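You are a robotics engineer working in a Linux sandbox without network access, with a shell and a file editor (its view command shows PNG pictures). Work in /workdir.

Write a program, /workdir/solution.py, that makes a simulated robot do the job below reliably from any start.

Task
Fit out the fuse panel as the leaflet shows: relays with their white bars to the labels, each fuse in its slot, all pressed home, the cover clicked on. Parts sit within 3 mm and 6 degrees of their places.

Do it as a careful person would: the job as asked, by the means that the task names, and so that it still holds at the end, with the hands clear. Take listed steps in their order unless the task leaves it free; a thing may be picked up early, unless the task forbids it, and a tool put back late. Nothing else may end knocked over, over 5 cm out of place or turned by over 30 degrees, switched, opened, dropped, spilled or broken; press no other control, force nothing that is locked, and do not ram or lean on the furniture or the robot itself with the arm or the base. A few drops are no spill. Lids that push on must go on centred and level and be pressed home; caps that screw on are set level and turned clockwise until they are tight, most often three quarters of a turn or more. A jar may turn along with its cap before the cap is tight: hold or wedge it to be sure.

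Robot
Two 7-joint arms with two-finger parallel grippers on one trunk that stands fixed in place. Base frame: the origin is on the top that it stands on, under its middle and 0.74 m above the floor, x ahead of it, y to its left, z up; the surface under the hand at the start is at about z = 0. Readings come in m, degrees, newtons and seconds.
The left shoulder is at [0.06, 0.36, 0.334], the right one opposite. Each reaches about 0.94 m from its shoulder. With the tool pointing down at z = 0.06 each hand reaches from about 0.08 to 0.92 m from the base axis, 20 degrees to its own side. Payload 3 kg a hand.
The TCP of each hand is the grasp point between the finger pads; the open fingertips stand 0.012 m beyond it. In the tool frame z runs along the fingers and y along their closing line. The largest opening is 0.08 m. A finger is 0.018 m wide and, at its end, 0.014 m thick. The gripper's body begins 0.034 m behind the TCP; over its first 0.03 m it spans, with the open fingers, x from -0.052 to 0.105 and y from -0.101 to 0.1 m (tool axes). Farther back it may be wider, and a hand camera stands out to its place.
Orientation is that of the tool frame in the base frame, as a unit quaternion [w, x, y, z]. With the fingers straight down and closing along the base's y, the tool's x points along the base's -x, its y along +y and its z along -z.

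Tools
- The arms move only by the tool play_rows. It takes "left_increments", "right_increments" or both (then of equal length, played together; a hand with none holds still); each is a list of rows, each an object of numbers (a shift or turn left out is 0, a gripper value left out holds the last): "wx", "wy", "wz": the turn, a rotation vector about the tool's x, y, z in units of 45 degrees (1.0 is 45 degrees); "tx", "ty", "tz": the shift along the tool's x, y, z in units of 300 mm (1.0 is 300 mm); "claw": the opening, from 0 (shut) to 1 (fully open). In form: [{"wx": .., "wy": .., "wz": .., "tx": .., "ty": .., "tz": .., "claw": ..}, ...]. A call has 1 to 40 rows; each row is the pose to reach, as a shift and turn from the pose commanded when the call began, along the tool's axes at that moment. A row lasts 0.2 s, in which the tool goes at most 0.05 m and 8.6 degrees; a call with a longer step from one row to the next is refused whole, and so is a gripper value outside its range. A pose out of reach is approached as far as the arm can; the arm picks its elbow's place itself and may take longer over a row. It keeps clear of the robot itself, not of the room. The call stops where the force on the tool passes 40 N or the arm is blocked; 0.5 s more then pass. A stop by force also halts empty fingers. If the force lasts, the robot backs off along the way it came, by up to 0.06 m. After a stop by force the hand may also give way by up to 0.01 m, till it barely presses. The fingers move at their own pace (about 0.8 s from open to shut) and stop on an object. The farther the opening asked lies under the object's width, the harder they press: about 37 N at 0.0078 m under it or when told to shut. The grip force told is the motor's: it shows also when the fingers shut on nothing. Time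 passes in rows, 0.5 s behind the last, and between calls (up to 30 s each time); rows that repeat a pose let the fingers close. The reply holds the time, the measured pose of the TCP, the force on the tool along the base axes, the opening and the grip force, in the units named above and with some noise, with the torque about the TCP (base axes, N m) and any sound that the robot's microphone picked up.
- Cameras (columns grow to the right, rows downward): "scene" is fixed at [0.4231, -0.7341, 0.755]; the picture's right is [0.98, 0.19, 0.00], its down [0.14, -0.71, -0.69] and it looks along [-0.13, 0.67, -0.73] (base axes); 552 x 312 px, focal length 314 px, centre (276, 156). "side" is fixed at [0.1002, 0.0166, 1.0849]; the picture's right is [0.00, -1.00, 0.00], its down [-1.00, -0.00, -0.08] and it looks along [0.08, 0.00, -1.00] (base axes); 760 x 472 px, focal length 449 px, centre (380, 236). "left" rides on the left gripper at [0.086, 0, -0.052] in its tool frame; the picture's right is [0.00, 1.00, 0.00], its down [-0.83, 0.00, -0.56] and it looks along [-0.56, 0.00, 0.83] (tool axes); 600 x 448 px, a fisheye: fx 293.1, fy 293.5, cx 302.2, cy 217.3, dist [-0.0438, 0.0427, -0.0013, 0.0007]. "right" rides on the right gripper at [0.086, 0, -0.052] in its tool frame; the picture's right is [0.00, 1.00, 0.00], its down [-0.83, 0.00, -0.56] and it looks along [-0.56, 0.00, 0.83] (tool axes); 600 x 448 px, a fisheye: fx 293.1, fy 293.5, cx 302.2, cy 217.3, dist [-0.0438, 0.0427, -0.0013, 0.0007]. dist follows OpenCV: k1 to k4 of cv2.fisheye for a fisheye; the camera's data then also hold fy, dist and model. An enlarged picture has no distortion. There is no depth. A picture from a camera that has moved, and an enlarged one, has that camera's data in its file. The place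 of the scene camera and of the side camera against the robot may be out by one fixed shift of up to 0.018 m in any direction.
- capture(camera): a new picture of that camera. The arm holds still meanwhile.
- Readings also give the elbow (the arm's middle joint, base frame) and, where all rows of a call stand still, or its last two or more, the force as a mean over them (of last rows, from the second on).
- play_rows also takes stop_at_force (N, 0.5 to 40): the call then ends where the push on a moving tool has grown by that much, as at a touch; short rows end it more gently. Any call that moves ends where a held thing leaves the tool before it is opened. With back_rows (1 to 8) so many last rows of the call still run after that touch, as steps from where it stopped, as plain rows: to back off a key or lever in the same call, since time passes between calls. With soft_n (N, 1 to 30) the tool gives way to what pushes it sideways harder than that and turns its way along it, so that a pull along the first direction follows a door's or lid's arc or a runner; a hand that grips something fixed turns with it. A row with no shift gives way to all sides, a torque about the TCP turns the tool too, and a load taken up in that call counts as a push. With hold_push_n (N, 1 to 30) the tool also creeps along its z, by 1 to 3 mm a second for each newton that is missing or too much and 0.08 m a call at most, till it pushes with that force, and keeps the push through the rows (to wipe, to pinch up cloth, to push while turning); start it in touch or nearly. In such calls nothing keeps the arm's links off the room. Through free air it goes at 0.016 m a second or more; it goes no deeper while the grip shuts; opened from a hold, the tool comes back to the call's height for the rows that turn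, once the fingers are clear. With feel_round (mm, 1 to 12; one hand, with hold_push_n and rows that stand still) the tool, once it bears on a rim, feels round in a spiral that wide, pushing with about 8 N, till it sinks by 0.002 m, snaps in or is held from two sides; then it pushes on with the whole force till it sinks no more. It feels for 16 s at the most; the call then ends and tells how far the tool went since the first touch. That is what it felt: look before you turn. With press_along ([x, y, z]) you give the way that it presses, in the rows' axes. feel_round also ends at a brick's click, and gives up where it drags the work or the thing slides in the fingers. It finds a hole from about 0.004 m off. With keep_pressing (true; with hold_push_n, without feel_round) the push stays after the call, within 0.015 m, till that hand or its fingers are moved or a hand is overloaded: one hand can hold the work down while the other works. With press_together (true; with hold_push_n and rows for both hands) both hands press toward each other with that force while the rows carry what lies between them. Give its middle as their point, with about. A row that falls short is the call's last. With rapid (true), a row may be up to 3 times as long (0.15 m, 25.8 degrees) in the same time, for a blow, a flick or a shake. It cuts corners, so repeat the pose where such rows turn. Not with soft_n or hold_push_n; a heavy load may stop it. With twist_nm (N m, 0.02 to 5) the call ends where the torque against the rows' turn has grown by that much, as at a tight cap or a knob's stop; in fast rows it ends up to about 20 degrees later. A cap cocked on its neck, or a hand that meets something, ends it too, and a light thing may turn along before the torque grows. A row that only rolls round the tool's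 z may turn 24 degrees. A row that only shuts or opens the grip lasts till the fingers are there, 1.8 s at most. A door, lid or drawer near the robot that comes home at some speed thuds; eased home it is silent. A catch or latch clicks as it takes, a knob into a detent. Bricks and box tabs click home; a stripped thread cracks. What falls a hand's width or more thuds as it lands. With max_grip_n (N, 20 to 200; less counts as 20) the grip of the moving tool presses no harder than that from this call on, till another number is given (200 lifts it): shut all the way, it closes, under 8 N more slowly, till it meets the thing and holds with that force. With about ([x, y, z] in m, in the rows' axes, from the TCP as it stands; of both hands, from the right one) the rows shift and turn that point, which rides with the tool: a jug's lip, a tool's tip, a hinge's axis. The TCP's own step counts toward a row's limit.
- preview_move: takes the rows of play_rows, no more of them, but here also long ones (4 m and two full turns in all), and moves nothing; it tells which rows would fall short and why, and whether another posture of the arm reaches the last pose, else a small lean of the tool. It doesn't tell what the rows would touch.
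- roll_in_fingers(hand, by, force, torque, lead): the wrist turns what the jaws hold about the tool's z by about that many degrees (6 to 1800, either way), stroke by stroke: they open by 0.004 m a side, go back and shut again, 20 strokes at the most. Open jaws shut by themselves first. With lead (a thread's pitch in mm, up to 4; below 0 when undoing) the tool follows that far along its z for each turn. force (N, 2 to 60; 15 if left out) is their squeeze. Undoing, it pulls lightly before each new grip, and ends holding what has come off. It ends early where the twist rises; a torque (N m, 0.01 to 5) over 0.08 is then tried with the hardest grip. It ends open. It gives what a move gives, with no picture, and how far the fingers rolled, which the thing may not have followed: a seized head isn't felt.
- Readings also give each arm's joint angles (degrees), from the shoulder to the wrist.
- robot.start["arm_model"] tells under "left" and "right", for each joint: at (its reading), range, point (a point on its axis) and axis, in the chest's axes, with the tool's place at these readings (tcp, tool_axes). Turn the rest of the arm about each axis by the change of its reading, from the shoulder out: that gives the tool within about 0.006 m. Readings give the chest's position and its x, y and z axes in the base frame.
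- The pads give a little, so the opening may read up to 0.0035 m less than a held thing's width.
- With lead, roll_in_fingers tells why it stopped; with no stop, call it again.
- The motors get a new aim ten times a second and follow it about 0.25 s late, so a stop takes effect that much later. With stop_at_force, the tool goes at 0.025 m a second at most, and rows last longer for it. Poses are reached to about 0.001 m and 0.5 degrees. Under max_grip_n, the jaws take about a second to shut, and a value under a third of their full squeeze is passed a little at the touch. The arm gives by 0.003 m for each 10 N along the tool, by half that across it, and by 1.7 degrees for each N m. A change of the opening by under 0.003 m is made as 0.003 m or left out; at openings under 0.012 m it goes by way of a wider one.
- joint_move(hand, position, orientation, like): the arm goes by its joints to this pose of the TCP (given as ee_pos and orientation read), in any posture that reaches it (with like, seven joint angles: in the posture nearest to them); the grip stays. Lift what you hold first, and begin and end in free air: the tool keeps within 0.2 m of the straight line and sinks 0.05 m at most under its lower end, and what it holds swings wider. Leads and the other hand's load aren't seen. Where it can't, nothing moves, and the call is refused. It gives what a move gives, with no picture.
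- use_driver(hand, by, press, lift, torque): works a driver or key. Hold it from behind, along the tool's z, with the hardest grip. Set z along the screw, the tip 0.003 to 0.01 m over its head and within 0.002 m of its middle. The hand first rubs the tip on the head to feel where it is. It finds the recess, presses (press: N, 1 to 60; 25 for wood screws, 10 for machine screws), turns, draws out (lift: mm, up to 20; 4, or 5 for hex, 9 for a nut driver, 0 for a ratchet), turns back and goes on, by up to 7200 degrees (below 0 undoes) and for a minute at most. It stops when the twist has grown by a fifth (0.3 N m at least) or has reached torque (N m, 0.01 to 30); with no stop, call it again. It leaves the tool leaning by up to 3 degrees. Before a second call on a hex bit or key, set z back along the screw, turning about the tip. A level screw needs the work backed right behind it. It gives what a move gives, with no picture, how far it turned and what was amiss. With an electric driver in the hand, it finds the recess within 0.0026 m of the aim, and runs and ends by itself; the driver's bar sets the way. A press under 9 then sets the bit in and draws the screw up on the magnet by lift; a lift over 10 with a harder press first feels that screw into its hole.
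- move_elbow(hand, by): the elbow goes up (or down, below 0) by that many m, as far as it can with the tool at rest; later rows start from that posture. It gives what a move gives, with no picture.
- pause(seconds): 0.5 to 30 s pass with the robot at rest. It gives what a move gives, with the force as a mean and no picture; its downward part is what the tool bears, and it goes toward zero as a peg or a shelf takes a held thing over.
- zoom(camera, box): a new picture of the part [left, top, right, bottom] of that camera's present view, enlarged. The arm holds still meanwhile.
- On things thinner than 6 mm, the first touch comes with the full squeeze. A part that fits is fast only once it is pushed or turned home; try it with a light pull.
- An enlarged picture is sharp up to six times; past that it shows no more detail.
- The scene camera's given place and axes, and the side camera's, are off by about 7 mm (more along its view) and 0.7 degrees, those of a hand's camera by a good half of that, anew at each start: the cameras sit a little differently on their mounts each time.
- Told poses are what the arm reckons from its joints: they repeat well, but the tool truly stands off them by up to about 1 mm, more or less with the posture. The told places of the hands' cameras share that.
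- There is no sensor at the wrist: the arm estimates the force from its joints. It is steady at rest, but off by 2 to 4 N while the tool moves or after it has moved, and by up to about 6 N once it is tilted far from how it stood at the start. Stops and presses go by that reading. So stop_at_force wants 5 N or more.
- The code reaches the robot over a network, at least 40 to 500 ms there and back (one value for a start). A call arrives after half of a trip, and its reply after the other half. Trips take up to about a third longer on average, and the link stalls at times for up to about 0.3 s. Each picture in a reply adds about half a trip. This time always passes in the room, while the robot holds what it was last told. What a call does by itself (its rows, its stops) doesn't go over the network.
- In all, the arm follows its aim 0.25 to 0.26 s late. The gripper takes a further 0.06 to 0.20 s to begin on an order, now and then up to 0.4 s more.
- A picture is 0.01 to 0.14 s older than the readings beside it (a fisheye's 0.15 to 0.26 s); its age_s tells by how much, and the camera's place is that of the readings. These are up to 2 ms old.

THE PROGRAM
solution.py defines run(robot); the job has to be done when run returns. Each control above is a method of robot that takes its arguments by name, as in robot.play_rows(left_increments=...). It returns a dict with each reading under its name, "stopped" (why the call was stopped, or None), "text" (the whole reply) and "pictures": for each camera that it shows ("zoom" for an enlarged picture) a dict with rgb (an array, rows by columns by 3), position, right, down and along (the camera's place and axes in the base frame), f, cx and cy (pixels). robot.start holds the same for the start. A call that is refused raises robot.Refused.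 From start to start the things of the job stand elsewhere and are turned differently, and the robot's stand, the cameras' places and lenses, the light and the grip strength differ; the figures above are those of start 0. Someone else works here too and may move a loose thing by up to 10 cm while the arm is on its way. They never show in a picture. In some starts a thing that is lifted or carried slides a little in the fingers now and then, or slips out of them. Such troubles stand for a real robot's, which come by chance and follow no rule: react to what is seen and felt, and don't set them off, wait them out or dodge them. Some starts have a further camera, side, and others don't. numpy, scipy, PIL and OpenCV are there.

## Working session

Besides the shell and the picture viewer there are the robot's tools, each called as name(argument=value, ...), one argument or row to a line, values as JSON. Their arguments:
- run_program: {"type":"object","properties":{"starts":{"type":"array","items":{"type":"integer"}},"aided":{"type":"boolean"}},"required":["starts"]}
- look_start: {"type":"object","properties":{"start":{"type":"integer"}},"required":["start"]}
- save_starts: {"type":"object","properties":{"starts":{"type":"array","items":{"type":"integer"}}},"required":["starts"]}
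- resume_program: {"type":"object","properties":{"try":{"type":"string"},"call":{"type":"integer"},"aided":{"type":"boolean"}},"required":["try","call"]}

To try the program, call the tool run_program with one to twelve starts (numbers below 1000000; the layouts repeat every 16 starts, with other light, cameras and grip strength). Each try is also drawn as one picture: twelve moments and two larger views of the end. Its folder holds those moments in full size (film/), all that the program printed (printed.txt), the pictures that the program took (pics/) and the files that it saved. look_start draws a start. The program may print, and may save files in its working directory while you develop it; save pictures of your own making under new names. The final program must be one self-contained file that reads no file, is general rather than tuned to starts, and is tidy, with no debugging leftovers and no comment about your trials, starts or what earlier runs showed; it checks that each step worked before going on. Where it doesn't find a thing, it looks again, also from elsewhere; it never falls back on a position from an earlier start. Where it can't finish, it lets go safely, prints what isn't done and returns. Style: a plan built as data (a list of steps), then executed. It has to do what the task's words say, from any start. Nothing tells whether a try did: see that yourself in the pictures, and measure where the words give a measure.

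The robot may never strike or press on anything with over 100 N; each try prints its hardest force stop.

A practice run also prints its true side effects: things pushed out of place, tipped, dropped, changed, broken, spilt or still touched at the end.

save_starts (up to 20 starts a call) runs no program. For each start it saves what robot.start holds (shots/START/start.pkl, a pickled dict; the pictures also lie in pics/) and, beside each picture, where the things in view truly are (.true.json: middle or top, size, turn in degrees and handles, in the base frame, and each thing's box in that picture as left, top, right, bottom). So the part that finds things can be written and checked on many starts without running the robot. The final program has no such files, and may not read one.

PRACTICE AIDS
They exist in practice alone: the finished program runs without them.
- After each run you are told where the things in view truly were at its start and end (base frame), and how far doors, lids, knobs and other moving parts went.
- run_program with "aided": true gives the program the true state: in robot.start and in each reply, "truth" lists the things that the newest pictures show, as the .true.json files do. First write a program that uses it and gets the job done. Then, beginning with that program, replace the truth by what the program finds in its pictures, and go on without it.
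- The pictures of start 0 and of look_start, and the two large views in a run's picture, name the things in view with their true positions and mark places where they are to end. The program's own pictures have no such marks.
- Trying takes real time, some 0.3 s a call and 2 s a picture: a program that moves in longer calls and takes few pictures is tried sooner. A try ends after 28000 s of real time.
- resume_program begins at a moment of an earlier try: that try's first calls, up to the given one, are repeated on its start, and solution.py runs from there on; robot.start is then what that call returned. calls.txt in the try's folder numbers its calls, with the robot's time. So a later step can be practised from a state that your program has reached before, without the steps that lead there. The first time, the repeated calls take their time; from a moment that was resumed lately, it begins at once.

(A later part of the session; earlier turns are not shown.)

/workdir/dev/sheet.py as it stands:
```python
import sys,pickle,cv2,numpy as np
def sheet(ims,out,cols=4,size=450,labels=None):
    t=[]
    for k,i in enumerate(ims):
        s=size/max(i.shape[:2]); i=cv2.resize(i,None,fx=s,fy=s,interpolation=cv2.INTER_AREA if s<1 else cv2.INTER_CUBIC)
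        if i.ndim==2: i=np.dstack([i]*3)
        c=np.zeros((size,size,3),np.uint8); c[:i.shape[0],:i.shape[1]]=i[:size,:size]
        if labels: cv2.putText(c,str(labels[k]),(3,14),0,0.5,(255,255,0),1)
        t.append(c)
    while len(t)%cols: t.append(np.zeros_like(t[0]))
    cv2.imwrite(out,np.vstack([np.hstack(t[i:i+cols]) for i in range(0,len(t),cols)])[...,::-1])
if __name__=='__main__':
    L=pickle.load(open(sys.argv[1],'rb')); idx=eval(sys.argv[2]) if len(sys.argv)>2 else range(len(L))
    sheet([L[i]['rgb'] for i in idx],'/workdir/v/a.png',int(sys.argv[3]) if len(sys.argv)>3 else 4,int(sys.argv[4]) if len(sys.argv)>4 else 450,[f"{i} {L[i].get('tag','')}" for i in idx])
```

```bash
cd /workdir && cat src/50*
```

```text
# ---------------------------------------------------------------- finding the things

OVERVIEWS = [[(0.36, y) for y in (0.40, 0.13, -0.40, -0.13)],
             [(0.25, 0.27), (0.42, 0.0), (0.42, 0.45), (0.25, -0.27), (0.42, -0.5)],
             [(0.42, 0.27), (0.22, 0.1), (0.42, -0.27), (0.22, -0.1)]]
LEVEL = [5 * MM, 5 * MM, MM, 0.2, 0.2, 3]
OUTLOOKS = [(180, 34), (180, 12), (90, 15), (-90, 15), (0, 20), (135, 25), (-135, 25), (45, 20), (-45, 20)]


class Scene:
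    """What is known of the things on the table, and the looking that keeps it up to date."""

    def __init__(self, robot):
        self.rig = Rig(robot, self.boxes)
        self.panel = self.holder = self.cover = None
        self.surroundings, self.clutter = UNSEEN_ROOM, []
        self.loose, self.seated = [], []
        self.survey_views, self.false_spots, self.lost_at = [], [], None
        self.overviews_taken = 0

    def boxes(self, without=None):
        boxes = ROBOT_POST + ARM_FEET + self.surroundings + self.clutter
        for T, own in ((self.panel, PANEL_BOXES), (self.holder, HOLDER.boxes), (self.cover, COVER_BOXES)):
            boxes = boxes + (placed(T, own) if T is not None and own is not without else [])
        return boxes + [b for part in self.loose + self.seated if part is not without for b in part.boxes()]

    def blockers(self, view, without=None):
        return grown(view.hand_boxes, 1.5 * MM) + grown(self.boxes(without), -0.5 * MM)

    def overviews(self):
        """Whole pictures from above, each time from other places."""
        views = []
        for x, y in OVERVIEWS[self.overviews_taken % len(OVERVIEWS)]:
            hand = "left" if y >= 0 else "right"
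            self.rig.park(OTHER[hand])
            try:
                self.rig.travel(hand, [looking_at(np.array([x, y, 0]), 180, 34, 0.43)])
            except Trouble as trouble:
                print("No overview from here:", trouble)
                continue
            views.append(self.rig.look(hand))
        self.overviews_taken += 1
        if not views:
            raise Trouble("no overview could be taken")
        return views

    def sees(self, hand, target, radius):
        """Whether the hand's camera has a steep and open view of the place."""
        camera = self.rig.camera(hand)
        way = camera.eye - target
        if not 0.15 < norm(way) < 0.55 or way[2] < 0.82 * norm(way):
            return False
        around = target + grid(0.7 * radius, 0.7 * radius)
        other = self.rig.balls(OTHER[hand], self.rig.joints(OTHER[hand])[None])[0]
        blockers = self.rig.hand_boxes() + [(shift(*ball[:3]), np.full(3, ball[3])) for ball in other[UPPER_ARM:PALM]]
        return camera.shows(camera.pixels(around), 12).all() and not hidden(blockers, camera.eye, around).any()

    def outlooks(self, target, radius):
        """Bring a camera to bear on a place, from ever other sides; gives the hand each time."""
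        hands = sorted(HANDS, key=lambda hand: -SIDE[hand] * target[1])
        yield from [hand for hand in hands if self.sees(hand, target, radius)][:1]
        for yaw, tilt in OUTLOOKS:
            pose = looking_at(target, yaw, tilt, 0.36)
            for hand in hands:
                if norm(self.rig.camera(hand).eye - (pose @ CAMERA_MOUNT)[:3, 3]) < 0.08:
                    break
                if self.rig.effort(hand, [pose]) < 1.3:
                    try:
                        self.rig.travel(hand, [pose])
                    except Trouble:
                        continue
                    if self.sees(hand, target, radius / 4):
                        yield hand
                    break

    def close_ups(self, target, radius, most):
        """Enlarged pictures of a place, one after another, from different sides."""
        return (self.rig.look(hand, target, radius) for hand in itertools.islice(self.outlooks(target, radius), most))

    # ---- the large things

    def find_the_panel(self, views):
        guesses = [raised(T, PANEL_TOP) @ turn("z", yaw) for T in grey_rectangles(views) for yaw in (90, -90)]
        light = mosaic(views, PANEL_TOP)[..., 0]

        def label_contrast(T):
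            lines = apply(T, [[(x, y, 0) for y in np.linspace(-0.08, 0.08, 30)] for x in (-0.046, -0.02)])
            values = sample(light, (lines[..., 1::-1] - CHART[0, 0, ::-1]) / CELL)
            return np.median(values[0] - values[1])

        for T in sorted(guesses, key=lambda T: abs(label_contrast(T @ turn("z", 180))) - label_contrast(T))[:3]:
            for view in self.close_ups(T[:3, 3], 0.13, 2):
                share, pose = find_panel(view, PANEL, T, 18 * MM, view.hand_boxes)
                DEBUG("find_panel", view, (share, T[:3, 3]), PANEL, pose, view.hand_boxes)
                if share > 0.8:
                    return pose
        raise Trouble("the panel was not found")

    def calibrate(self, panel):
        """Look at the panel from all round with each hand, and work out how the cameras sit."""
        seen = []
        for hand in HANDS:
            self.rig.park(OTHER[hand])
            for yaws in ((180, 150, -150), (90, 120), (0, 45), (-90, -120)):
                poses = (looking_at(panel[:3, 3], yaw * SIDE[hand], tilt, 0.25) for yaw in yaws for tilt in (5, 30))
                pose = next((pose for pose in poses if self.rig.effort(hand, [pose]) < 1.3), None)
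                if pose is None:
                    continue
                try:
                    self.rig.travel(hand, [pose])
                except Trouble:
                    continue
                view = self.rig.look(hand, panel[:3, 3], 0.115)
                share, found = find_panel(view, PANEL, panel, 20 * MM, view.hand_boxes)
                if share > 0.8:
                    seen.append((hand, view.told, inv(view.camera) @ found))
            if sum(h == hand for h, _, _ in seen) < 2:
                raise Trouble(f"the {hand} camera has too few views of the panel")

        def unpack(v):
            level = shift(v[0], v[1], PANEL_TOP) @ turn("z", np.degrees(v[2]))
            return level, dict(zip(HANDS, v[3:15].reshape(2, 6))), dict(zip(HANDS, v[15:].reshape(2, 3)))

        def misses(v):
            level, fixes, offsets = unpack(v)
            views = [untwist(inv(shift(*offsets[h]) @ level) @ told @ twist(fixes[h]) @ found) for h, told, found in seen]
            return np.r_[np.ravel(views / np.repeat([0.5 * MM, 0.003], 3)),
                         v[3:15] / np.tile(np.repeat([5 * MM, 0.008], 3), 2), v[15:] / (0.7 * MM)]

        guess = np.r_[panel[:2, 3], np.radians(heading(panel[:3, 0])), np.zeros(18)]
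        self.panel, fixes, _ = unpack(least_squares(misses, guess, loss="soft_l1", x_scale=MM).x)
        self.rig.camera_fix = {hand: twist(fixes[hand]) for hand in HANDS}

    def find_the_holder(self, views):
        for T in wooden_rectangles(views):
            for view in self.close_ups(T[:3, 3], 0.14, 3):
                poses = [T @ turn("z", yaw + more) for yaw in range(0, 360, 90) for more in np.arange(-6, 6.1, 1.5)]
                share, pose = match(view, HOLDER, poses, grid(16 * MM, 2 * MM), LEVEL, view.hand_boxes)
                DEBUG("holder", view, (share, untwist(inv(T) @ pose)), HOLDER, pose, view.hand_boxes)
                if share > 0.6:
                    self.holder = levelled(pose, HOLDER_TOP)
                    return
        if self.holder is None:
            raise Trouble("the holder was not found")

    def cover_near(self, view, T):
        """The cover's pose if it is seen near T; it may also rest on something, or lean on it."""
        blockers = grown(view.hand_boxes, MM)
        poses = [spun(T, yaw) for yaw in np.arange(-6, 6.1, 1.5)]
        fits = [match(view, COVER, poses, grid(16 * MM, 2 * MM), LEVEL, blockers)]
        if fits[0][0] < 0.8:
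            poses = [spun(pose, yaw) for pose in [T] + tipped(T, (8, 16, 24)) for yaw in range(-12, 13, 4)]
            fits.append(match_aloft(view, COVER, poses, 0.04, blockers, 5))
            for doubt, angle in ((16 * MM, 4), (6 * MM, 1.5)):
                pose = fits[-1][1]
                fits.append(match_aloft(view, COVER, [pose] + tipped(pose, [angle]), doubt, blockers, 5))
        share, pose = best_of(fits)
        DEBUG("cover", view, ([f[0] for f in fits], pose[:3, 3], untwist(inv(T) @ pose)), COVER, pose, blockers)
        return pose if share > 0.65 else None

    def find_the_cover(self, guesses):
        for T in guesses:
            for view in self.close_ups(T[:3, 3], 0.16, 3):
                self.cover = self.cover_near(view, T)
                if self.cover is not None:
                    return True
        return False

    def search_for_the_cover(self, views):
        guesses = [raised(T, self.level_at(T[:3, 3]) + COVER_TOP) for T in grey_rectangles(views)]
        if not self.find_the_cover(sorted(guesses, key=lambda T: norm(T[:2, 3] - self.panel[:2, 3]) < 0.06)[:4]):
            raise Trouble("the cover was not found")

    def survey(self):
        """Find the panel, calibrate the cameras on it, and find the other large things."""
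        self.survey_views += self.overviews()
        views = self.survey_views
        if self.panel is None:
            self.calibrate(self.find_the_panel(views))
        for view in views:
            view.camera = view.told @ self.rig.camera_fix[view.hand]
        self.find_the_holder(views)
        self.search_for_the_cover(views)
        self.surroundings = (placed(shift(*self.panel[:2, 3]), ROOM_ROUND_PANEL) + leaflet_boxes(views)
                             + tray_boxes(views))
        self.clutter = clutter_boxes(oddness(views, self.boxes()))

    # ---- the parts

    def tops(self):
        """The boxes on which a part may lie, other than the table."""
        things = ((self.holder, HOLDER.boxes), (self.panel, PANEL_BOXES), (self.cover, COVER_BOXES))
        return [placed(T, boxes)[0] for T, boxes in things if T is not None]

    def level_at(self, place):
        """The height of what a part would lie on at this place."""
        return max([middle[2, 3] + half[2] for middle, half in self.tops()
                    if distance_to([(middle, half)], np.r_[place[:2], middle[2, 3]]) < 0], default=0.0)

    def identify(self, view, place, kinds, reach):
        """The part that lies within reach of this place, if one is seen: on its side, else anyhow, else leaning."""
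        level = self.level_at(place)
        blockers = near(self.blockers(view), np.r_[place[:2], level], 0.06) + view.hand_boxes

        def resting(kind, place, rests, reach):
            poses = [kind.resting(place, level, turn("z", yaw) @ rest) for rest in rests for yaw in range(0, 360, 6)]
            return (*match(view, kind.shape, poses, grid(reach, MM), None, blockers), kind)

        def leaning(kind, T):
            T = shift(*(view.eye - T[:3, 3]) / norm(view.eye - T[:3, 3]) * 12 * MM) @ T
            poses = [spun(pose, yaw) for pose in [T] + tipped(T, (15, 30, 45)) for yaw in (-12, 0, 12)]
            _, T = match_aloft(view, kind.shape, poses, 16 * MM, blockers, 6)
            share, T = match_aloft(view, kind.shape, [T] + tipped(T, (5, 10)), 6 * MM, blockers, 6)
            return share - 0.12, T, kind

        fits = [resting(kind, place, kind.rests[:1], reach) for kind in kinds]
        if best_of(fits)[0] < 0.78:
            fits += [resting(kind, place, kind.rests[1:], reach) for kind in kinds]
        if 0.28 < best_of(fits)[0] < 0.78:
            _, pose, kind = best_of(fits)
            fits.append(resting(kind, pose[:3, 3], kind.rests, 6 * MM))
        if 0.28 < best_of(fits)[0] < 0.7:
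            fits += [leaning(kind, pose) for _, pose, kind in sorted(fits, key=lambda fit: -fit[0])[:3]]
        share, pose, kind = best_of(fits)
        DEBUG("identify", view, ([(round(f[0], 2), f[2].name[0]) for f in fits], pose[:3, 3].round(3).tolist(), colour_of(view, kind, pose, blockers)), kind, pose, blockers)
        return Part(kind, pose, colour_of(view, kind, pose, blockers)) if share > 0.55 else None

    def examine(self, place, kinds):
        """Look closely at a place, from other sides too while it isn't clear, and list the part that lies there."""
        middle = np.r_[place[:2], self.level_at(place) + 8 * MM]
        for k, view in enumerate(self.close_ups(middle, 0.048, 4)):
            part = self.identify(view, place, kinds, 17 * MM)
            if part is None and (k or not hidden(self.boxes(), view.eye, middle + grid(0.02, 0.02)).any()):
                break
            if part is not None and part.colour is not None:
                if all(norm(part.pose[:3, 3] - other.pose[:3, 3]) > 12 * MM for other in self.loose + self.seated):
                    self.loose.append(part)
                    return
                break
        self.false_spots.append(place[:2])

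    def stock(self):
        return Counter((part.kind, part.colour) for part in self.loose + self.seated)

    def missing(self):
        return list(WANTED - self.stock())

    def likely_places(self, views):
        """The odd spots in these pictures, the likeliest for a missing part first."""
        spots = [(merit - 0.25 * (top is not None), place) for top in [None] + self.tops()
                 for merit, place in odd_spots(oddness(views, self.boxes(), top))]

        def doubt(spot):
            merit, place = spot
            if self.lost_at is None:
                astray = max(0, abs(place[1] - self.holder[1, 3] + 0.1) - 0.4)
            else:
                astray = min(norm(place - self.lost_at[:2, 3]), 0.4)
            return 2 * astray + 0.4 * sum(norm(place - other) < 0.02 for other in self.false_spots) - merit

        return [place for _, place in sorted(spots, key=doubt)
                if distance_to(self.surroundings[:len(ROOM_ROUND_PANEL)], np.r_[place, 0.01]) > 0.02]

    def find_parts(self, views, spare):
        """Examine odd spots until all the parts are listed, but at most `spare` more than parts are missing."""
        surplus = self.stock() - WANTED
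        self.loose = [part for part in self.loose if (part.kind, part.colour) not in surplus]
        places, count = self.likely_places(views), sum((WANTED - self.stock()).values())
        for place in sorted(places[:count], key=lambda place: place[1]) + places[count:count + spare]:
            kinds = [kind for kind in (FUSE, RELAY) if any(kind is wanted for wanted, _ in self.missing())]
            if kinds and all(distance_to(part.boxes(), np.r_[place, part.pose[2, 3]]) > 5 * MM for part in self.loose):
                self.examine(place, kinds)

    def find_all_parts(self):
        """Look for the parts that are missing: first round where one was lost, then all over the table."""
        if self.missing() and self.lost_at is not None:
            for hand in itertools.islice(self.outlooks(np.r_[self.lost_at[:2, 3], 0.02], 0.1), 2):
                self.find_parts([self.rig.look(hand)], 1)
                if not self.missing():
                    break
        if self.missing():
            views = self.overviews()
            self.find_the_holder(views)
            self.find_parts(views, 10)
        if self.missing():
            raise Trouble("not found: " + ", ".join(f"a {colour} {kind.name}" for kind, colour in self.missing()))
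        self.lost_at = None

    # ---- close looks from where a hand is

    def look_again(self, hand, part):
        """Bring a resting part's pose up to date; tells whether it was seen where it should be."""
        view = self.rig.look(hand, apply(part.pose, [0, 0, -5 * MM]), 0.036)
        blockers = self.blockers(view, part)
        share, pose = match(view, part.kind.shape, [spun(part.pose, yaw) for yaw in range(-9, 10, 3)],
                            grid(6 * MM, 0.6 * MM), None, blockers)
        DEBUG("hover", view, (share, untwist(inv(part.pose) @ pose)), part.kind, pose, blockers)
        if share < 0.5 or colour_of(view, part.kind, pose, blockers) not in (None, part.colour):
            return False
        part.pose = spun(shift(*(pose - part.pose)[:2, 3]) @ part.pose, heading((pose @ inv(part.pose))[:3, 0]))
        return True

    def in_hand(self, view, shape, held, rolls, step):
        """The share of edges found and a held thing's pose; it may have slid on the pads and turned between them."""
        blockers = grown(view.hand_boxes, 0.5 * MM)

        def fit(held, rolls, pitches, doubt):
            poses = [view.tool @ spun(held, pitch * step, "y") @ roll for pitch in pitches for roll in rolls]
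            share, pose = match_aloft(view, shape, poses, doubt, blockers)
            return share, inv(view.tool) @ pose

        fits = [fit(held, rolls[:1], range(-2, 3), 4 * MM)]
        if fits[0][0] < 0.8:
            _, rough = fit(held, rolls, np.arange(-10, 11) * 1.7, 12 * MM)
            fits.append(fit(rough, rolls, range(-2, 3), 4 * MM))
        DEBUG("in_hand", view, ([f[0] for f in fits], untwist(inv(held) @ best_of(fits)[1])), shape, view.tool @ best_of(fits)[1], blockers)
        return best_of(fits)

    def part_in_hand(self, hand, kind, held):
        """A held part's pose in the tool frame."""
        view = self.rig.look(hand, apply(self.rig.pose(hand) @ held, [0, 0, -6 * MM]), 0.034)
        share, held = self.in_hand(view, kind.shape, held, kind.rolls if abs(held[2, 2]) < 0.7 else kind.rolls[:1], 3)
        if share < 0.55:
            raise Trouble(f"the {kind.name} can't be made out in the {hand} hand")
        return held

    def part_on_offer(self, hand, kind, pose):
        """The pose of the part that the other hand holds out, and by how much it is rolled against `pose`."""
        view = self.rig.look(hand, apply(pose, [0, 0, -3 * MM]), 0.032)
        blockers = grown(view.hand_boxes, MM)
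        fits = [(*match_aloft(view, kind.shape, [pose @ roll], 6 * MM, blockers), roll) for roll in kind.rolls]
        share, found, roll = best_of(fits)
        DEBUG("taker", view, ([f[0] for f in fits], untwist(inv(pose @ roll) @ found)), kind, found, blockers)
        if share < 0.6:
            raise Trouble(f"the {hand} hand can't make out the {kind.name}")
        return found, roll

    def slot_seen(self, hand, slot, carried):
        """A slot's pose as this hand's camera has it, looking past the carried boxes."""
        view = self.rig.look(hand, (self.panel @ slot)[:3, 3], 0.062)
        parts = [part.boxes()[0] for part in self.seated + self.loose]
        blockers = grown(view.hand_boxes + placed(view.tool, carried) + parts, 1.5 * MM)
        share, panel = find_panel(view, PANEL, self.panel, 4 * MM, blockers)
        DEBUG("panel", view, (share, untwist(inv(self.panel @ slot) @ panel @ slot)), PANEL, panel, blockers)
        if share < 0.6:
            raise Trouble("the slot can't be made out")
        return panel @ slot

    def height_in_slot(self, view, kind, slot):
        """How far a part stands above its seat in this slot; None if no such part is seen there."""
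        seat = self.panel @ slot @ kind.seat
        blockers = [b for b in self.blockers(view) if norm(b[0][:3, 3] - seat[:3, 3]) > 0.02]
        poses = [raised(seat, height) for height in np.arange(-2, 12) * MM]
        share, pose = match(view, kind.shape, poses, grid(2 * MM, 0.5 * MM), [MM, MM, 3 * MM, 1, 1, 1], blockers)
        DEBUG("in_slot", view, (share, untwist(inv(seat) @ pose)), kind, pose, blockers)
        return pose[2, 3] - seat[2, 3] if share > 0.6 else None

    def cover_over_panel(self, hand, held):
        """The held cover's pose in the tool frame, and the panel's pose as seen through it."""
        view = self.rig.look(hand)
        share, held = self.in_hand(view, COVER, held, [np.eye(4)], 1.5)
        if share < 0.55:
            raise Trouble("the cover can't be made out in the hand")
        blockers = grown(view.hand_boxes + placed(view.tool @ held, [HANDLE]), MM)
        share, panel = find_panel(view, FULL_PANEL, self.panel, 4 * MM, blockers)
        DEBUG("cover_panel", view, (share, untwist(inv(self.panel) @ panel)), FULL_PANEL, panel, blockers)
        return held, panel if share > 0.45 else self.panel
```

```bash
cd /workdir && cat dev/dbg.py dev/build.py dev/fake.py dev/world.py dev/replay.py
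```

```text
import pickle as _pickle, time as _time, traceback as _tb, re as _re
_LOG=[]; _JOB=[None]; _T0=_time.time(); _OUT=open('log.txt','w'); _CALLS=[]; _SNAP=[]; _LIMIT=3300
class _Late(BaseException): pass
def _fmt(x):
    if isinstance(x,np.ndarray):
        if x.shape==(6,): return '['+' '.join('%.2f'%v for v in x*np.repeat([1000,57.3],3))+']'
        if x.ndim==1: return '['+' '.join('%.2f'%v for v in (x*1000 if np.abs(x).max()<0.03 else x))+']'
    if isinstance(x,(tuple,list)): return '('+', '.join(_fmt(v) for v in x)+')'
    if isinstance(x,(float,np.floating)): return '%.4g'%x
    return str(x)
def DEBUG(tag,view,info,thing=None,pose=None,blockers=()):
    if tag=='step': _JOB[0]=thing
    J=_JOB[0]; t=J.rig.read.get('t',0) if J else 0
    _OUT.write('%6.1f c%d %s%s %s\n'%(t,len(_CALLS),'#%d '%len(_LOG) if view is not None else '',tag,_fmt(info))); _OUT.flush()
    if tag in('trouble','step'):
        sc=J.scene; P=lambda ps:[(p.kind.name,p.colour,p.pose,dict(p.setbacks),p.home) for p in ps]
        _SNAP.append(dict(info=info,call=len(_CALLS),read={k:v for k,v in J.rig.read.items() if k!='pictures'},aim=dict(J.rig.aim),fix=dict(J.rig.camera_fix),panel=sc.panel,holder=sc.holder,cover=sc.cover,
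            surroundings=sc.surroundings,clutter=sc.clutter,loose=P(sc.loose),seated=P(sc.seated),hold=J.hold and (J.hold.hand,J.hold.part and P([J.hold.part])[0],J.hold.pose,J.hold.by_head)))
    if view is not None:
        shape=getattr(thing,'shape',thing); im=view.rgb.copy()
        if shape is not None:
            for p in shape.outline(view,pose,blockers)[1]: cv2.circle(im,(int(round(p[0]*16)),int(round(p[1]*16))),20,(0,255,0),-1,cv2.LINE_AA,4)
        cv2.imwrite('d%03d_%s.jpg'%(len(_LOG),tag),im[...,::-1],[cv2.IMWRITE_JPEG_QUALITY,80])
        data={k:v for k,v in view.data.items() if k!='rgb'}
        _LOG.append(dict(tag=tag,data=data,png=cv2.imencode('.jpg',view.rgb,[cv2.IMWRITE_JPEG_QUALITY,97,cv2.IMWRITE_JPEG_SAMPLING_FACTOR,cv2.IMWRITE_JPEG_SAMPLING_FACTOR_444])[1],camera=view.camera,tool=view.tool,hand=view.hand,hand_boxes=view.hand_boxes,kind=getattr(thing,'name',None),pose=pose,blockers=list(blockers),info=_fmt(info)))
_call=Rig.call
def _logged(self,name,**a):
    if _time.time()-_T0>_LIMIT: raise _Late
    try: r=_call(self,name,**a)
    except Trouble as e: DEBUG('refused',None,str(e)[:300]); raise
    _CALLS.append((name,{k:v for k,v in a.items() if not k.endswith('increments')},r['text']))
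    for line in r['text'].split('\n'):
        if line.startswith('heard') or 'short' in line or line.startswith('stopped') and 'as was asked' not in line: DEBUG('  '+name,None,line[:220])
    if name=='joint_move':
        d=np.abs(np.array(r[a['hand']+'_joint angles'])-a['like']).max()
        if d>12: DEBUG('  posture',None,(a['hand'],np.round(a['like']).tolist(),r[a['hand']+'_joint angles']))
    return r
Rig.call=_logged
_ov=Scene.overviews
def _overviews(self):
    vs=_ov(self)
    for v in vs: DEBUG('overview',v,v.hand)
    return vs
Scene.overviews=_overviews
_run=run
def run(robot):
    try: _run(robot)
    except _Late: print('LATE')
    except Exception: _tb.print_exc(file=__import__('sys').stdout)
    finally:
        _pickle.dump(_LOG,open('log.pkl','wb')); _pickle.dump((_CALLS,_SNAP),open('calls.pkl','wb')); print('real',round(_time.time()-_T0))
import glob,sys
def source(upto='99'): return ''.join(open(f).read() for f in sorted(glob.glob('/workdir/src/*.py')) if f.split('/')[-1][:2]<=upto)
if __name__=='__main__':
    open('/workdir/dev/sol.py','w').write(source())
    if len(sys.argv)>1: open('/workdir/solution.py','w').write(source()+('' if sys.argv[1]=='final' else '\n'+open(sys.argv[1]).read()))
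"""Kinematic stand-in: runs the job's planning on a layout's true poses."""
import sys,pickle,time,traceback; sys.path.insert(0,'/workdir/dev')
import numpy as np, sol as S
from world import world
from layouts import layout
from scipy.spatial.transform import Rotation
MM=0.001
class Refused(Exception): pass
class Fake:
    Refused=Refused
    def __init__(s,i):
        s.start=pickle.load(open(f'/workdir/shots/{i}/start.pkl','rb')); chest=np.array(s.start['chest position'])
        s.arm={h:S.Arm(s.start['arm_model'][h],chest) for h in S.HANDS}
        s.q={h:np.radians(s.start[h+'_joint angles']) for h in S.HANDS}; s.open={h:0.08 for h in S.HANDS}
        s.T={h:s.arm[h].chain(s.q[h][None])[2][0] for h in S.HANDS}; s.n=0; s.nj=0; s.short=0
    def reply(s,text=''):
        r={'stopped':None,'text':text}; s.n+=1
        for h in S.HANDS:
            r[h+'_ee_pos']=s.T[h][:3,3].tolist(); r[h+'_orientation']=np.roll(Rotation.from_matrix(s.T[h][:3,:3]).as_quat(),1).tolist()
            r[h+'_joint angles']=np.degrees(s.q[h]).tolist(); r[h+'_opening']=s.open[h]; r[h+'_ft_force']=[0,0,0]
        return r
    def joint_move(s,hand,position,orientation,like):
        T=S.shift(*position); T[:3,:3]=Rotation.from_quat(np.roll(orientation,-1)).as_matrix(); s.T[hand]=T; s.q[hand]=np.radians(like); s.nj+=1; return s.reply()
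    def play_rows(s,**k):
        for h in S.HANDS:
            rows=k.get(h+'_increments')
            if not rows: continue
            T0=s.T[h]; prev=np.zeros(6)
            for j,r in enumerate(rows):
                v=np.array([r[a] for a in('tx','ty','tz','wx','wy','wz')])*([0.3]*3+[np.pi/4]*3)
                assert S.norm(v[:3]-prev[:3])<0.05 and S.norm(v[3:]-prev[3:])<np.radians(8.6); prev=v
                if j%4==0 or j==len(rows)-1: q,ok=s.arm[h].solve(T0@S.twist(v),s.q[h][None],80); s.q[h]=q[0]
            if not ok[0]: s.short+=1; s.out.append('SHORT:%s:%s:%s'%(h,'>'.join(f.name for f in traceback.extract_stack()[-6:-4]),np.degrees(s.q[h]).round().astype(int).tolist()))
            s.T[h]=T0@S.twist(v)
            if 'claw' in r: s.open[h]=r['claw']*0.08 or s.width()
        return s.reply('snap')
def play(i,verbose=False):
    parts,fixed,full,P,H=world(i); L=layout(i); R=Fake(i); out=R.out=[]; J=[None]
    def DEBUG(tag,view,info,thing=None,*a):
        if tag=='step': J[0]=thing
        if tag in('restage','direct'): out.append(f"{'R' if tag=='restage' else ''}{info[0][4:7]}{info[0].split()[2][0]}{info[1][0].upper()}{info[2]:.1f}"+(f'@{info[3]:.0f}' if 'cov' in info[0] else ''))
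        if tag=='trouble':
            out.append('!!'+info); pickle.dump((R.q,R.T),open(f'/tmp/fake{i}.pkl','wb'))
            if verbose: raise SystemExit
    S.DEBUG=DEBUG
    R.width=lambda: 0.0283 if len(J[0].scene.seated)<11 else 0.0155
    def survey(self):
        sc=self.scene; sc.panel=P; sc.holder=H; c=L['cover']; sc.cover=S.shift(*c['centre'][:2],0.043)@S.turn('z',c['yaw'])
        n=len(S.PANEL_BOXES)+len(S.HOLDER.boxes)+2; sc.surroundings=fixed[n:n+2]; sc.loose=parts
        for kind,colour in sc.missing(): sc.loose.append(S.Part(kind,kind.resting(H[:3,3]+[0.15,0.16,0],0,kind.rests[0]),colour))
        for h in S.HANDS: self.rig.park(h)
    S.PLAN[1]=S.PLAN[1]._replace(action=survey)
    S.Rig.look=lambda *a:None
    S.Scene.look_again=lambda *a:True
    S.Scene.part_in_hand=lambda s,h,k,held:held
    S.Scene.part_on_offer=lambda s,h,k,pose:(pose,np.eye(4))
    S.Scene.slot_seen=lambda s,h,slot,c:s.panel@slot
    S.Scene.height_in_slot=lambda *a:0
    S.Scene.cover_seen=lambda s,h,T,r:T
    S.Scene.cover_over_panel=lambda s,h,held:(held,s.panel)
    if not hasattr(S.Job,'_let'):
        S.Job._let=S.Job.let_go
        def let(self): self.scene.last=self.rig.pose(self.hold.hand)@self.hold.pose; S.Job._let(self)
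        S.Job.let_go=let
    def identify(s,view,place,kinds,reach):
        T=s.last; k=kinds[0]; return S.Part(k,k.resting(T[:3,3],S.HOLDER_TOP,S.turn('z',S.heading(T[:3,2])-90)@k.rests[0]),None)
    S.Scene.identify=identify
    t0=time.time(); S.print=lambda *a:None
    try: S.run(R)
    except SystemExit: pass
    print(i,' '.join(out),'| calls',R.n,'jm',R.nj,'short',R.short,'%.0fs'%(time.time()-t0),flush=True)
    return J[0]
if __name__=='__main__':
    for i in eval(sys.argv[1]): play(i)
from data import *
from layouts import layout
MM=0.001
def world(i):
    FIX=pickle.load(open('/workdir/dev/fix.pkl','rb')); OUT=pickle.load(open('/workdir/dev/parts.pkl','rb')); L=layout(i)
    V,T=load(i); parts=[]
    for ii,k,n,sc,so,X,d,dy in OUT:
        if ii==i:
            K=S.FUSE if n=='fuse' else S.RELAY; X=X.copy(); X[:2,3]-=d[:2]/1000; yaw=S.heading(X[:3,2])
            parts.append(S.Part(K,S.shift(X[0,3],X[1,3],K.half[1])@S.turn('z',yaw-90)@S.turn('x',-90),V[k].truth['name'].split()[0]))
    P=S.shift(L['panel'][0],L['panel'][1]-0.001,0.033); H=S.shift(*L['holder'],0.018); lt=L['leaf']; c=L['cover']
    foot=S.shift(*lt['centre'][:2])@S.turn('z',lt['yaw']+90)@S.shift(-0.0965)
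    fixed=S.placed(P,S.PANEL_BOXES)+S.placed(H,S.HOLDER.boxes)+S.placed(S.shift(*c['centre'][:2],0.043)@S.turn('z',c['yaw']),S.COVER_BOXES)+S.placed(S.shift(H[0,3]-0.015,H[1,3]+0.295),S.TRAY_BOXES)+[S.box((0,120),(-220,220),(-10,305),foot@S.turn('y',27))]+S.ROBOT_POST+S.ARM_FEET
    full=[b for K,sl in((S.FUSE,S.FUSE_SLOTS),(S.RELAY,S.RELAY_SLOTS)) for s in sl for b in S.placed(P@s@S.shift(z=K.half[2]),[K.body])]
    return parts,fixed,full,P,H
if __name__=='__main__':
    import time
    for i in range(16):
        parts,fixed,full,P,H=world(i); out=[]; t0=time.time()
        for p in parts:
            oth=[b for q in parts if q is not p for b in q.boxes()]
            d=S.grasps(p,fixed+full+oth,True)
            if d and d[0].cost<1.5: continue
            f=lambda g:'%.1f'%g[0].cost if g else '--'
            a=S.grasps(p,fixed+oth,False)
            out.append(f"{p.colour[:3]}{p.kind.name[0]} d{f(d)} d0{f(S.grasps(p,fixed+oth,True))} any{f(a)} alone{f(S.grasps(p,fixed,False)) if not a or a[0].cost>1.5 else ''} full{f(S.grasps(p,fixed+full+oth,False))}")
        print(i,len(parts),' | '.join(out),'%.1fs'%(time.time()-t0))
import sys,pickle,glob; sys.path.insert(0,'/workdir/dev')
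import numpy as np, sol as S
from collections import Counter
class Refused(Exception): pass
class Stub:
    Refused=Refused
    def __init__(s,start): s.start=start; s.asked=[]
    def joint_move(s,**a): s.asked.append(a); raise Refused('stub')
    def play_rows(s,**a): raise Refused('stub rows')
def load(run): return pickle.load(open(glob.glob('/workdir/runs/%s/calls.pkl'%run)[0],'rb'))
def restore(run,sn):
    n=int(run.split('start')[-1]); R=Stub(pickle.load(open(f'/workdir/shots/{n%16}/start.pkl','rb')))
    S.DEBUG=lambda *a:None
    J=S.Job(R); sc=J.scene; J.rig.read=dict(sn['read']); J.rig.aim=dict(sn['aim']); J.rig.camera_fix=sn['fix']
    for k in('panel','holder','cover','surroundings','clutter'): setattr(sc,k,sn[k])
    def P(p):
        x=S.Part({'fuse':S.FUSE,'relay':S.RELAY}[p[0]],p[2],p[1]); x.setbacks=Counter(p[3]); x.home=p[4]; return x
    sc.loose=[P(p) for p in sn['loose']]; sc.seated=[P(p) for p in sn['seated']]
    if sn['hold']: h=sn['hold']; J.take_hold(S.Hold(h[0],h[1] and P(h[1]),h[2],h[3]))
    return J,R
```

```bash
cd /workdir && cat dev/trouble.py dev/logs.py; ls; ls tries 2>/dev/null | head -100
```

```text
"""python3 trouble.py BATCH PATTERN [back] [cols] [size]: sheet of the debug pictures just before matching troubles"""
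import sys,glob,re,cv2
from sheet import sheet
b,pat=sys.argv[1:3]; back=int(sys.argv[3]) if len(sys.argv)>3 else 1
ims=[];lab=[]
for d in sorted(glob.glob('/workdir/runs/%s_start*'%b),key=lambda r:int(r.split('start')[-1])):
    last=[]
    for l in open(d+'/log.txt'):
        m=re.search(r'#(\d+) (\w+) (.*)',l)
        if m: last.append(m)
        if ' trouble ' in l and re.search(pat,l):
            print(d.split('start')[-1],l.strip()[:120])
            for m in last[-back:]:
                print('      ',m.group(0)[:150])
                ims.append(cv2.imread('%s/d%03d_%s.jpg'%(d,int(m.group(1)),m.group(2)))[...,::-1]); lab.append('%s #%s %s'%(d.split('start')[-1],m.group(1),m.group(2)))
sheet(ims[:30],'/workdir/v/a.png',int(sys.argv[4]) if len(sys.argv)>4 else 5,int(sys.argv[5]) if len(sys.argv)>5 else 380,lab)
import sys,cv2,glob,pickle,json,numpy as np; sys.path.insert(0,'/workdir/dev')
import sol as S
from sheet import sheet
from data import draw, edge_offsets
MM=0.001
def log(run): return pickle.load(open(glob.glob('/workdir/runs/%s*/log.pkl'%run)[0],'rb'))
def lview(l):
    v=S.View({**l['data'],'rgb':cv2.imdecode(l['png'],1)},l['camera']); v.tool=l['tool']; v.hand=l['hand']; v.hand_boxes=l['hand_boxes']; return v
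def f6(T): return np.round(S.untwist(T)*np.repeat([1000,57.3],3),2)
dev
pics
runs
shots
solution.py
src
src_013
start0
v
```

```bash
cd /workdir && grep -h "left the tool" runs/013_*/log.txt | head -5; echo; grep -h -A14 "step put the cover" runs/013_*/log.txt | grep -i "heard\|push" | head -20; cat dev/layouts.py | head -30; sed -n 1,60p dev/data.py; cat dev/sheet.py
```

```text
 244.2 c100   joint_move stopped (left hand): the held thing left the tool; the commanded pose is now the measured one
 602.5 c326   joint_move stopped (left hand): the held thing left the tool; the commanded pose is now the measured one
 967.1 c531   joint_move stopped (right hand): the held thing left the tool; the commanded pose is now the measured one
 216.5 c92   play_rows stopped in row 7 (right hand): the held thing left the tool; the commanded pose is now the measured one
 191.7 c83   play_rows stopped in row 6 (right hand): the held thing left the tool; the commanded pose is now the measured one

1455.5 c794   play_rows heard: snap
1455.5 c794 push ([-2.50 -11.20 19.60], -0.002384, 1, None)
1422.2 c676   play_rows heard: snap
1422.2 c676 push ([1.40 -10.40 26.60], -0.002841, 1, None)
import json,glob,numpy as np
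def layout(i):
    T={}
    for f in sorted(glob.glob(f'/workdir/shots/{i}/pics/*.true.json')):
        for t in json.load(open(f))['things']:
            T.setdefault(t['name'],{})[tuple(t['centre'])]=t
    parts=[t for n,d in T.items() if n.endswith(('fuse','relay')) for t in d.values()]
    one=lambda n:list(T[n].values())[0] if n in T else None
    H=one('wooden fuse holder'); H=np.array(H['centre'][:2]) if H else np.array({2:[0.335,0.08],7:[0.335,0.08]}[i%16])
    return dict(parts=parts,holder=H,panel=H+[-0.025,-0.249],cover=one('clear fuse panel cover'),leaf=one('fuse panel leaflet'))
def rect(c,yaw,a,b,n=12):
    u=np.array([np.cos(np.radians(yaw)),np.sin(np.radians(yaw))]); v=np.array([-u[1],u[0]]); t=np.linspace(-1,1,n)[:,None]
    return np.array(c[:2])+np.vstack([s*a/2*u+t*b/2*v for s in(-1,1)]+[s*b/2*v+t*a/2*u for s in(-1,1)])
def sd(P,c,yaw,a,b):
    u=np.array([np.cos(np.radians(yaw)),np.sin(np.radians(yaw))]); v=np.array([-u[1],u[0]]); D=P-np.array(c[:2])
    q=np.abs(np.c_[D@u,D@v])-[a/2,b/2]; return (np.linalg.norm(np.maximum(q,0),axis=1)+np.minimum(q.max(1),0)).min()
if __name__=='__main__':
    import cv2
    im=np.full((1000,1100,3),255,np.uint8); px=lambda P:(np.c_[550-P[:,1]*1200,500-P[:,0]*1200]).astype(np.int32)
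    for i in range(16):
        L=layout(i); out=[]
        for t in L['parts']:
            P=rect(t['centre'],t['yaw'],t['size'][2],t['size'][1])
            d={'panel':sd(P,L['panel'],0,0.12,0.204),'tab':sd(P,L['panel'],0,0.024,0.25),'holder':sd(P,L['holder'],0,0.186,0.176),'cable':min(sd(P,L['panel']+[0.09,-0.055],0,0.07,0.02),sd(P,L['panel']+[0.135,-0.11],0,0.035,0.13)),
               'leaf':sd(P,L['leaf']['centre'],L['leaf']['yaw'],0.42,0.193),'cover':sd(P,L['cover']['centre'],L['cover']['yaw'],0.204,0.12),'post':np.linalg.norm(P,axis=1).min()-0.05,
               'part':min(sd(P,o['centre'],o['yaw'],o['size'][2],o['size'][1]) for o in L['parts'] if o is not t)}
            s=' '.join(f'{k}{v*1000:.0f}' for k,v in d.items() if v<(0.05 if k in('leaf','post') else 0.018))
            if s: out.append(f"{t['name']}@{t['yaw']:.0f}:{s}")
            cv2.polylines(im,[px(cv2.convexHull((P-L['holder']).astype(np.float32))[:,0])],True,(0,0,255) if 'fuse' in t['name'] else (255,0,0))
        cv2.polylines(im,[px(cv2.convexHull((rect(L['cover']['centre'],L['cover']['yaw'],0.204,0.12)-L['holder']).astype(np.float32))[:,0]+[0,0.2])],True,(200,200,200))
import sys,glob,pickle; sys.path.insert(0,'/workdir/dev')
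import numpy as np, cv2
import sol as S
from sheet import sheet
RUNS=sorted(glob.glob('/workdir/runs/00[89]_start*')+glob.glob('/workdir/runs/010_start*'),key=lambda r:int(r.split('start')[-1])%16)
def view(l,fix=None):
    v=S.View(l['data'],l['told'] if fix is None else l['told']@fix[l['hand']])
    for k in('hand','told','tool','opening','tag'): setattr(v,k,l.get(k))
    v.truth=l.get('truth'); v.hand_boxes=S.placed(v.tool,S.grown(S.hand_boxes(v.opening),0.003)); return v
def load(i,fix=None):
    D=pickle.load(open(RUNS[i]+'/log.pkl','rb')); return [view(l,fix) for l in D['log']],D['truth']
def draw(v,shape,T,blockers=(),col=(0,255,0),up=1,im=None):
    if im is None: im=cv2.resize(v.rgb,None,fx=up,fy=up,interpolation=cv2.INTER_CUBIC)
    for p in shape.outline(v,T,blockers)[1]:
        q=((p+0.5)*up-0.5)*16; cv2.circle(im,(int(round(q[0])),int(round(q[1]))),20,col,-1,cv2.LINE_AA,4)
    return im
def holder_of(T):
    return np.array([t for t in T if 'holder' in t['name']][0]['centre'])
def edge_offsets(v,shape,T,blockers=(),reach=0.0008):
    """model point, normal px, offset px, strength"""
    pts,px,n,sg=shape.outline(v,T,blockers); sc=v.scale(T[:3,3]); dx,dy=v.slopes(round(max(1.3,0.14e-3*sc),1)); w=reach*sc
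    o=np.arange(-np.ceil(w),np.ceil(w)+.01,0.1); line=px[:,None]+n[:,None]*o[:,None]
    a=S.sample(dx,line)*n[:,None,:1]+S.sample(dy,line)*n[:,None,1:]
    st=np.where(sg[:,None]!=0,-sg[:,None]*a.sum(-1)/3**.5,S.norm(a)); W=np.maximum(st-0.6*st.max(1,keepdims=True),0)+1e-12
    off=(W*o).sum(1)/W.sum(1)
    J=np.array([((v.pixels(S.apply(T,pts+e*1e-3))-px)*n).sum(1) for e in np.eye(3)]).T
    return pts,J,off,st.max(1),sg
import sys,pickle,cv2,numpy as np
def sheet(ims,out,cols=4,size=450,labels=None):
    t=[]
    for k,i in enumerate(ims):
        s=size/max(i.shape[:2]); i=cv2.resize(i,None,fx=s,fy=s,interpolation=cv2.INTER_AREA if s<1 else cv2.INTER_CUBIC)
        if i.ndim==2: i=np.dstack([i]*3)
        c=np.zeros((size,size,3),np.uint8); c[:i.shape[0],:i.shape[1]]=i[:size,:size]
        if labels: cv2.putText(c,str(labels[k]),(3,14),0,0.5,(255,255,0),1)
        t.append(c)
    while len(t)%cols: t.append(np.zeros_like(t[0]))
    cv2.imwrite(out,np.vstack([np.hstack(t[i:i+cols]) for i in range(0,len(t),cols)])[...,::-1])
if __name__=='__main__':
    L=pickle.load(open(sys.argv[1],'rb')); idx=eval(sys.argv[2]) if len(sys.argv)>2 else range(len(L))
    sheet([L[i]['rgb'] for i in idx],'/workdir/v/a.png',int(sys.argv[3]) if len(sys.argv)>3 else 4,int(sys.argv[4]) if len(sys.argv)>4 else 450,[f"{i} {L[i].get('tag','')}" for i in idx])
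```

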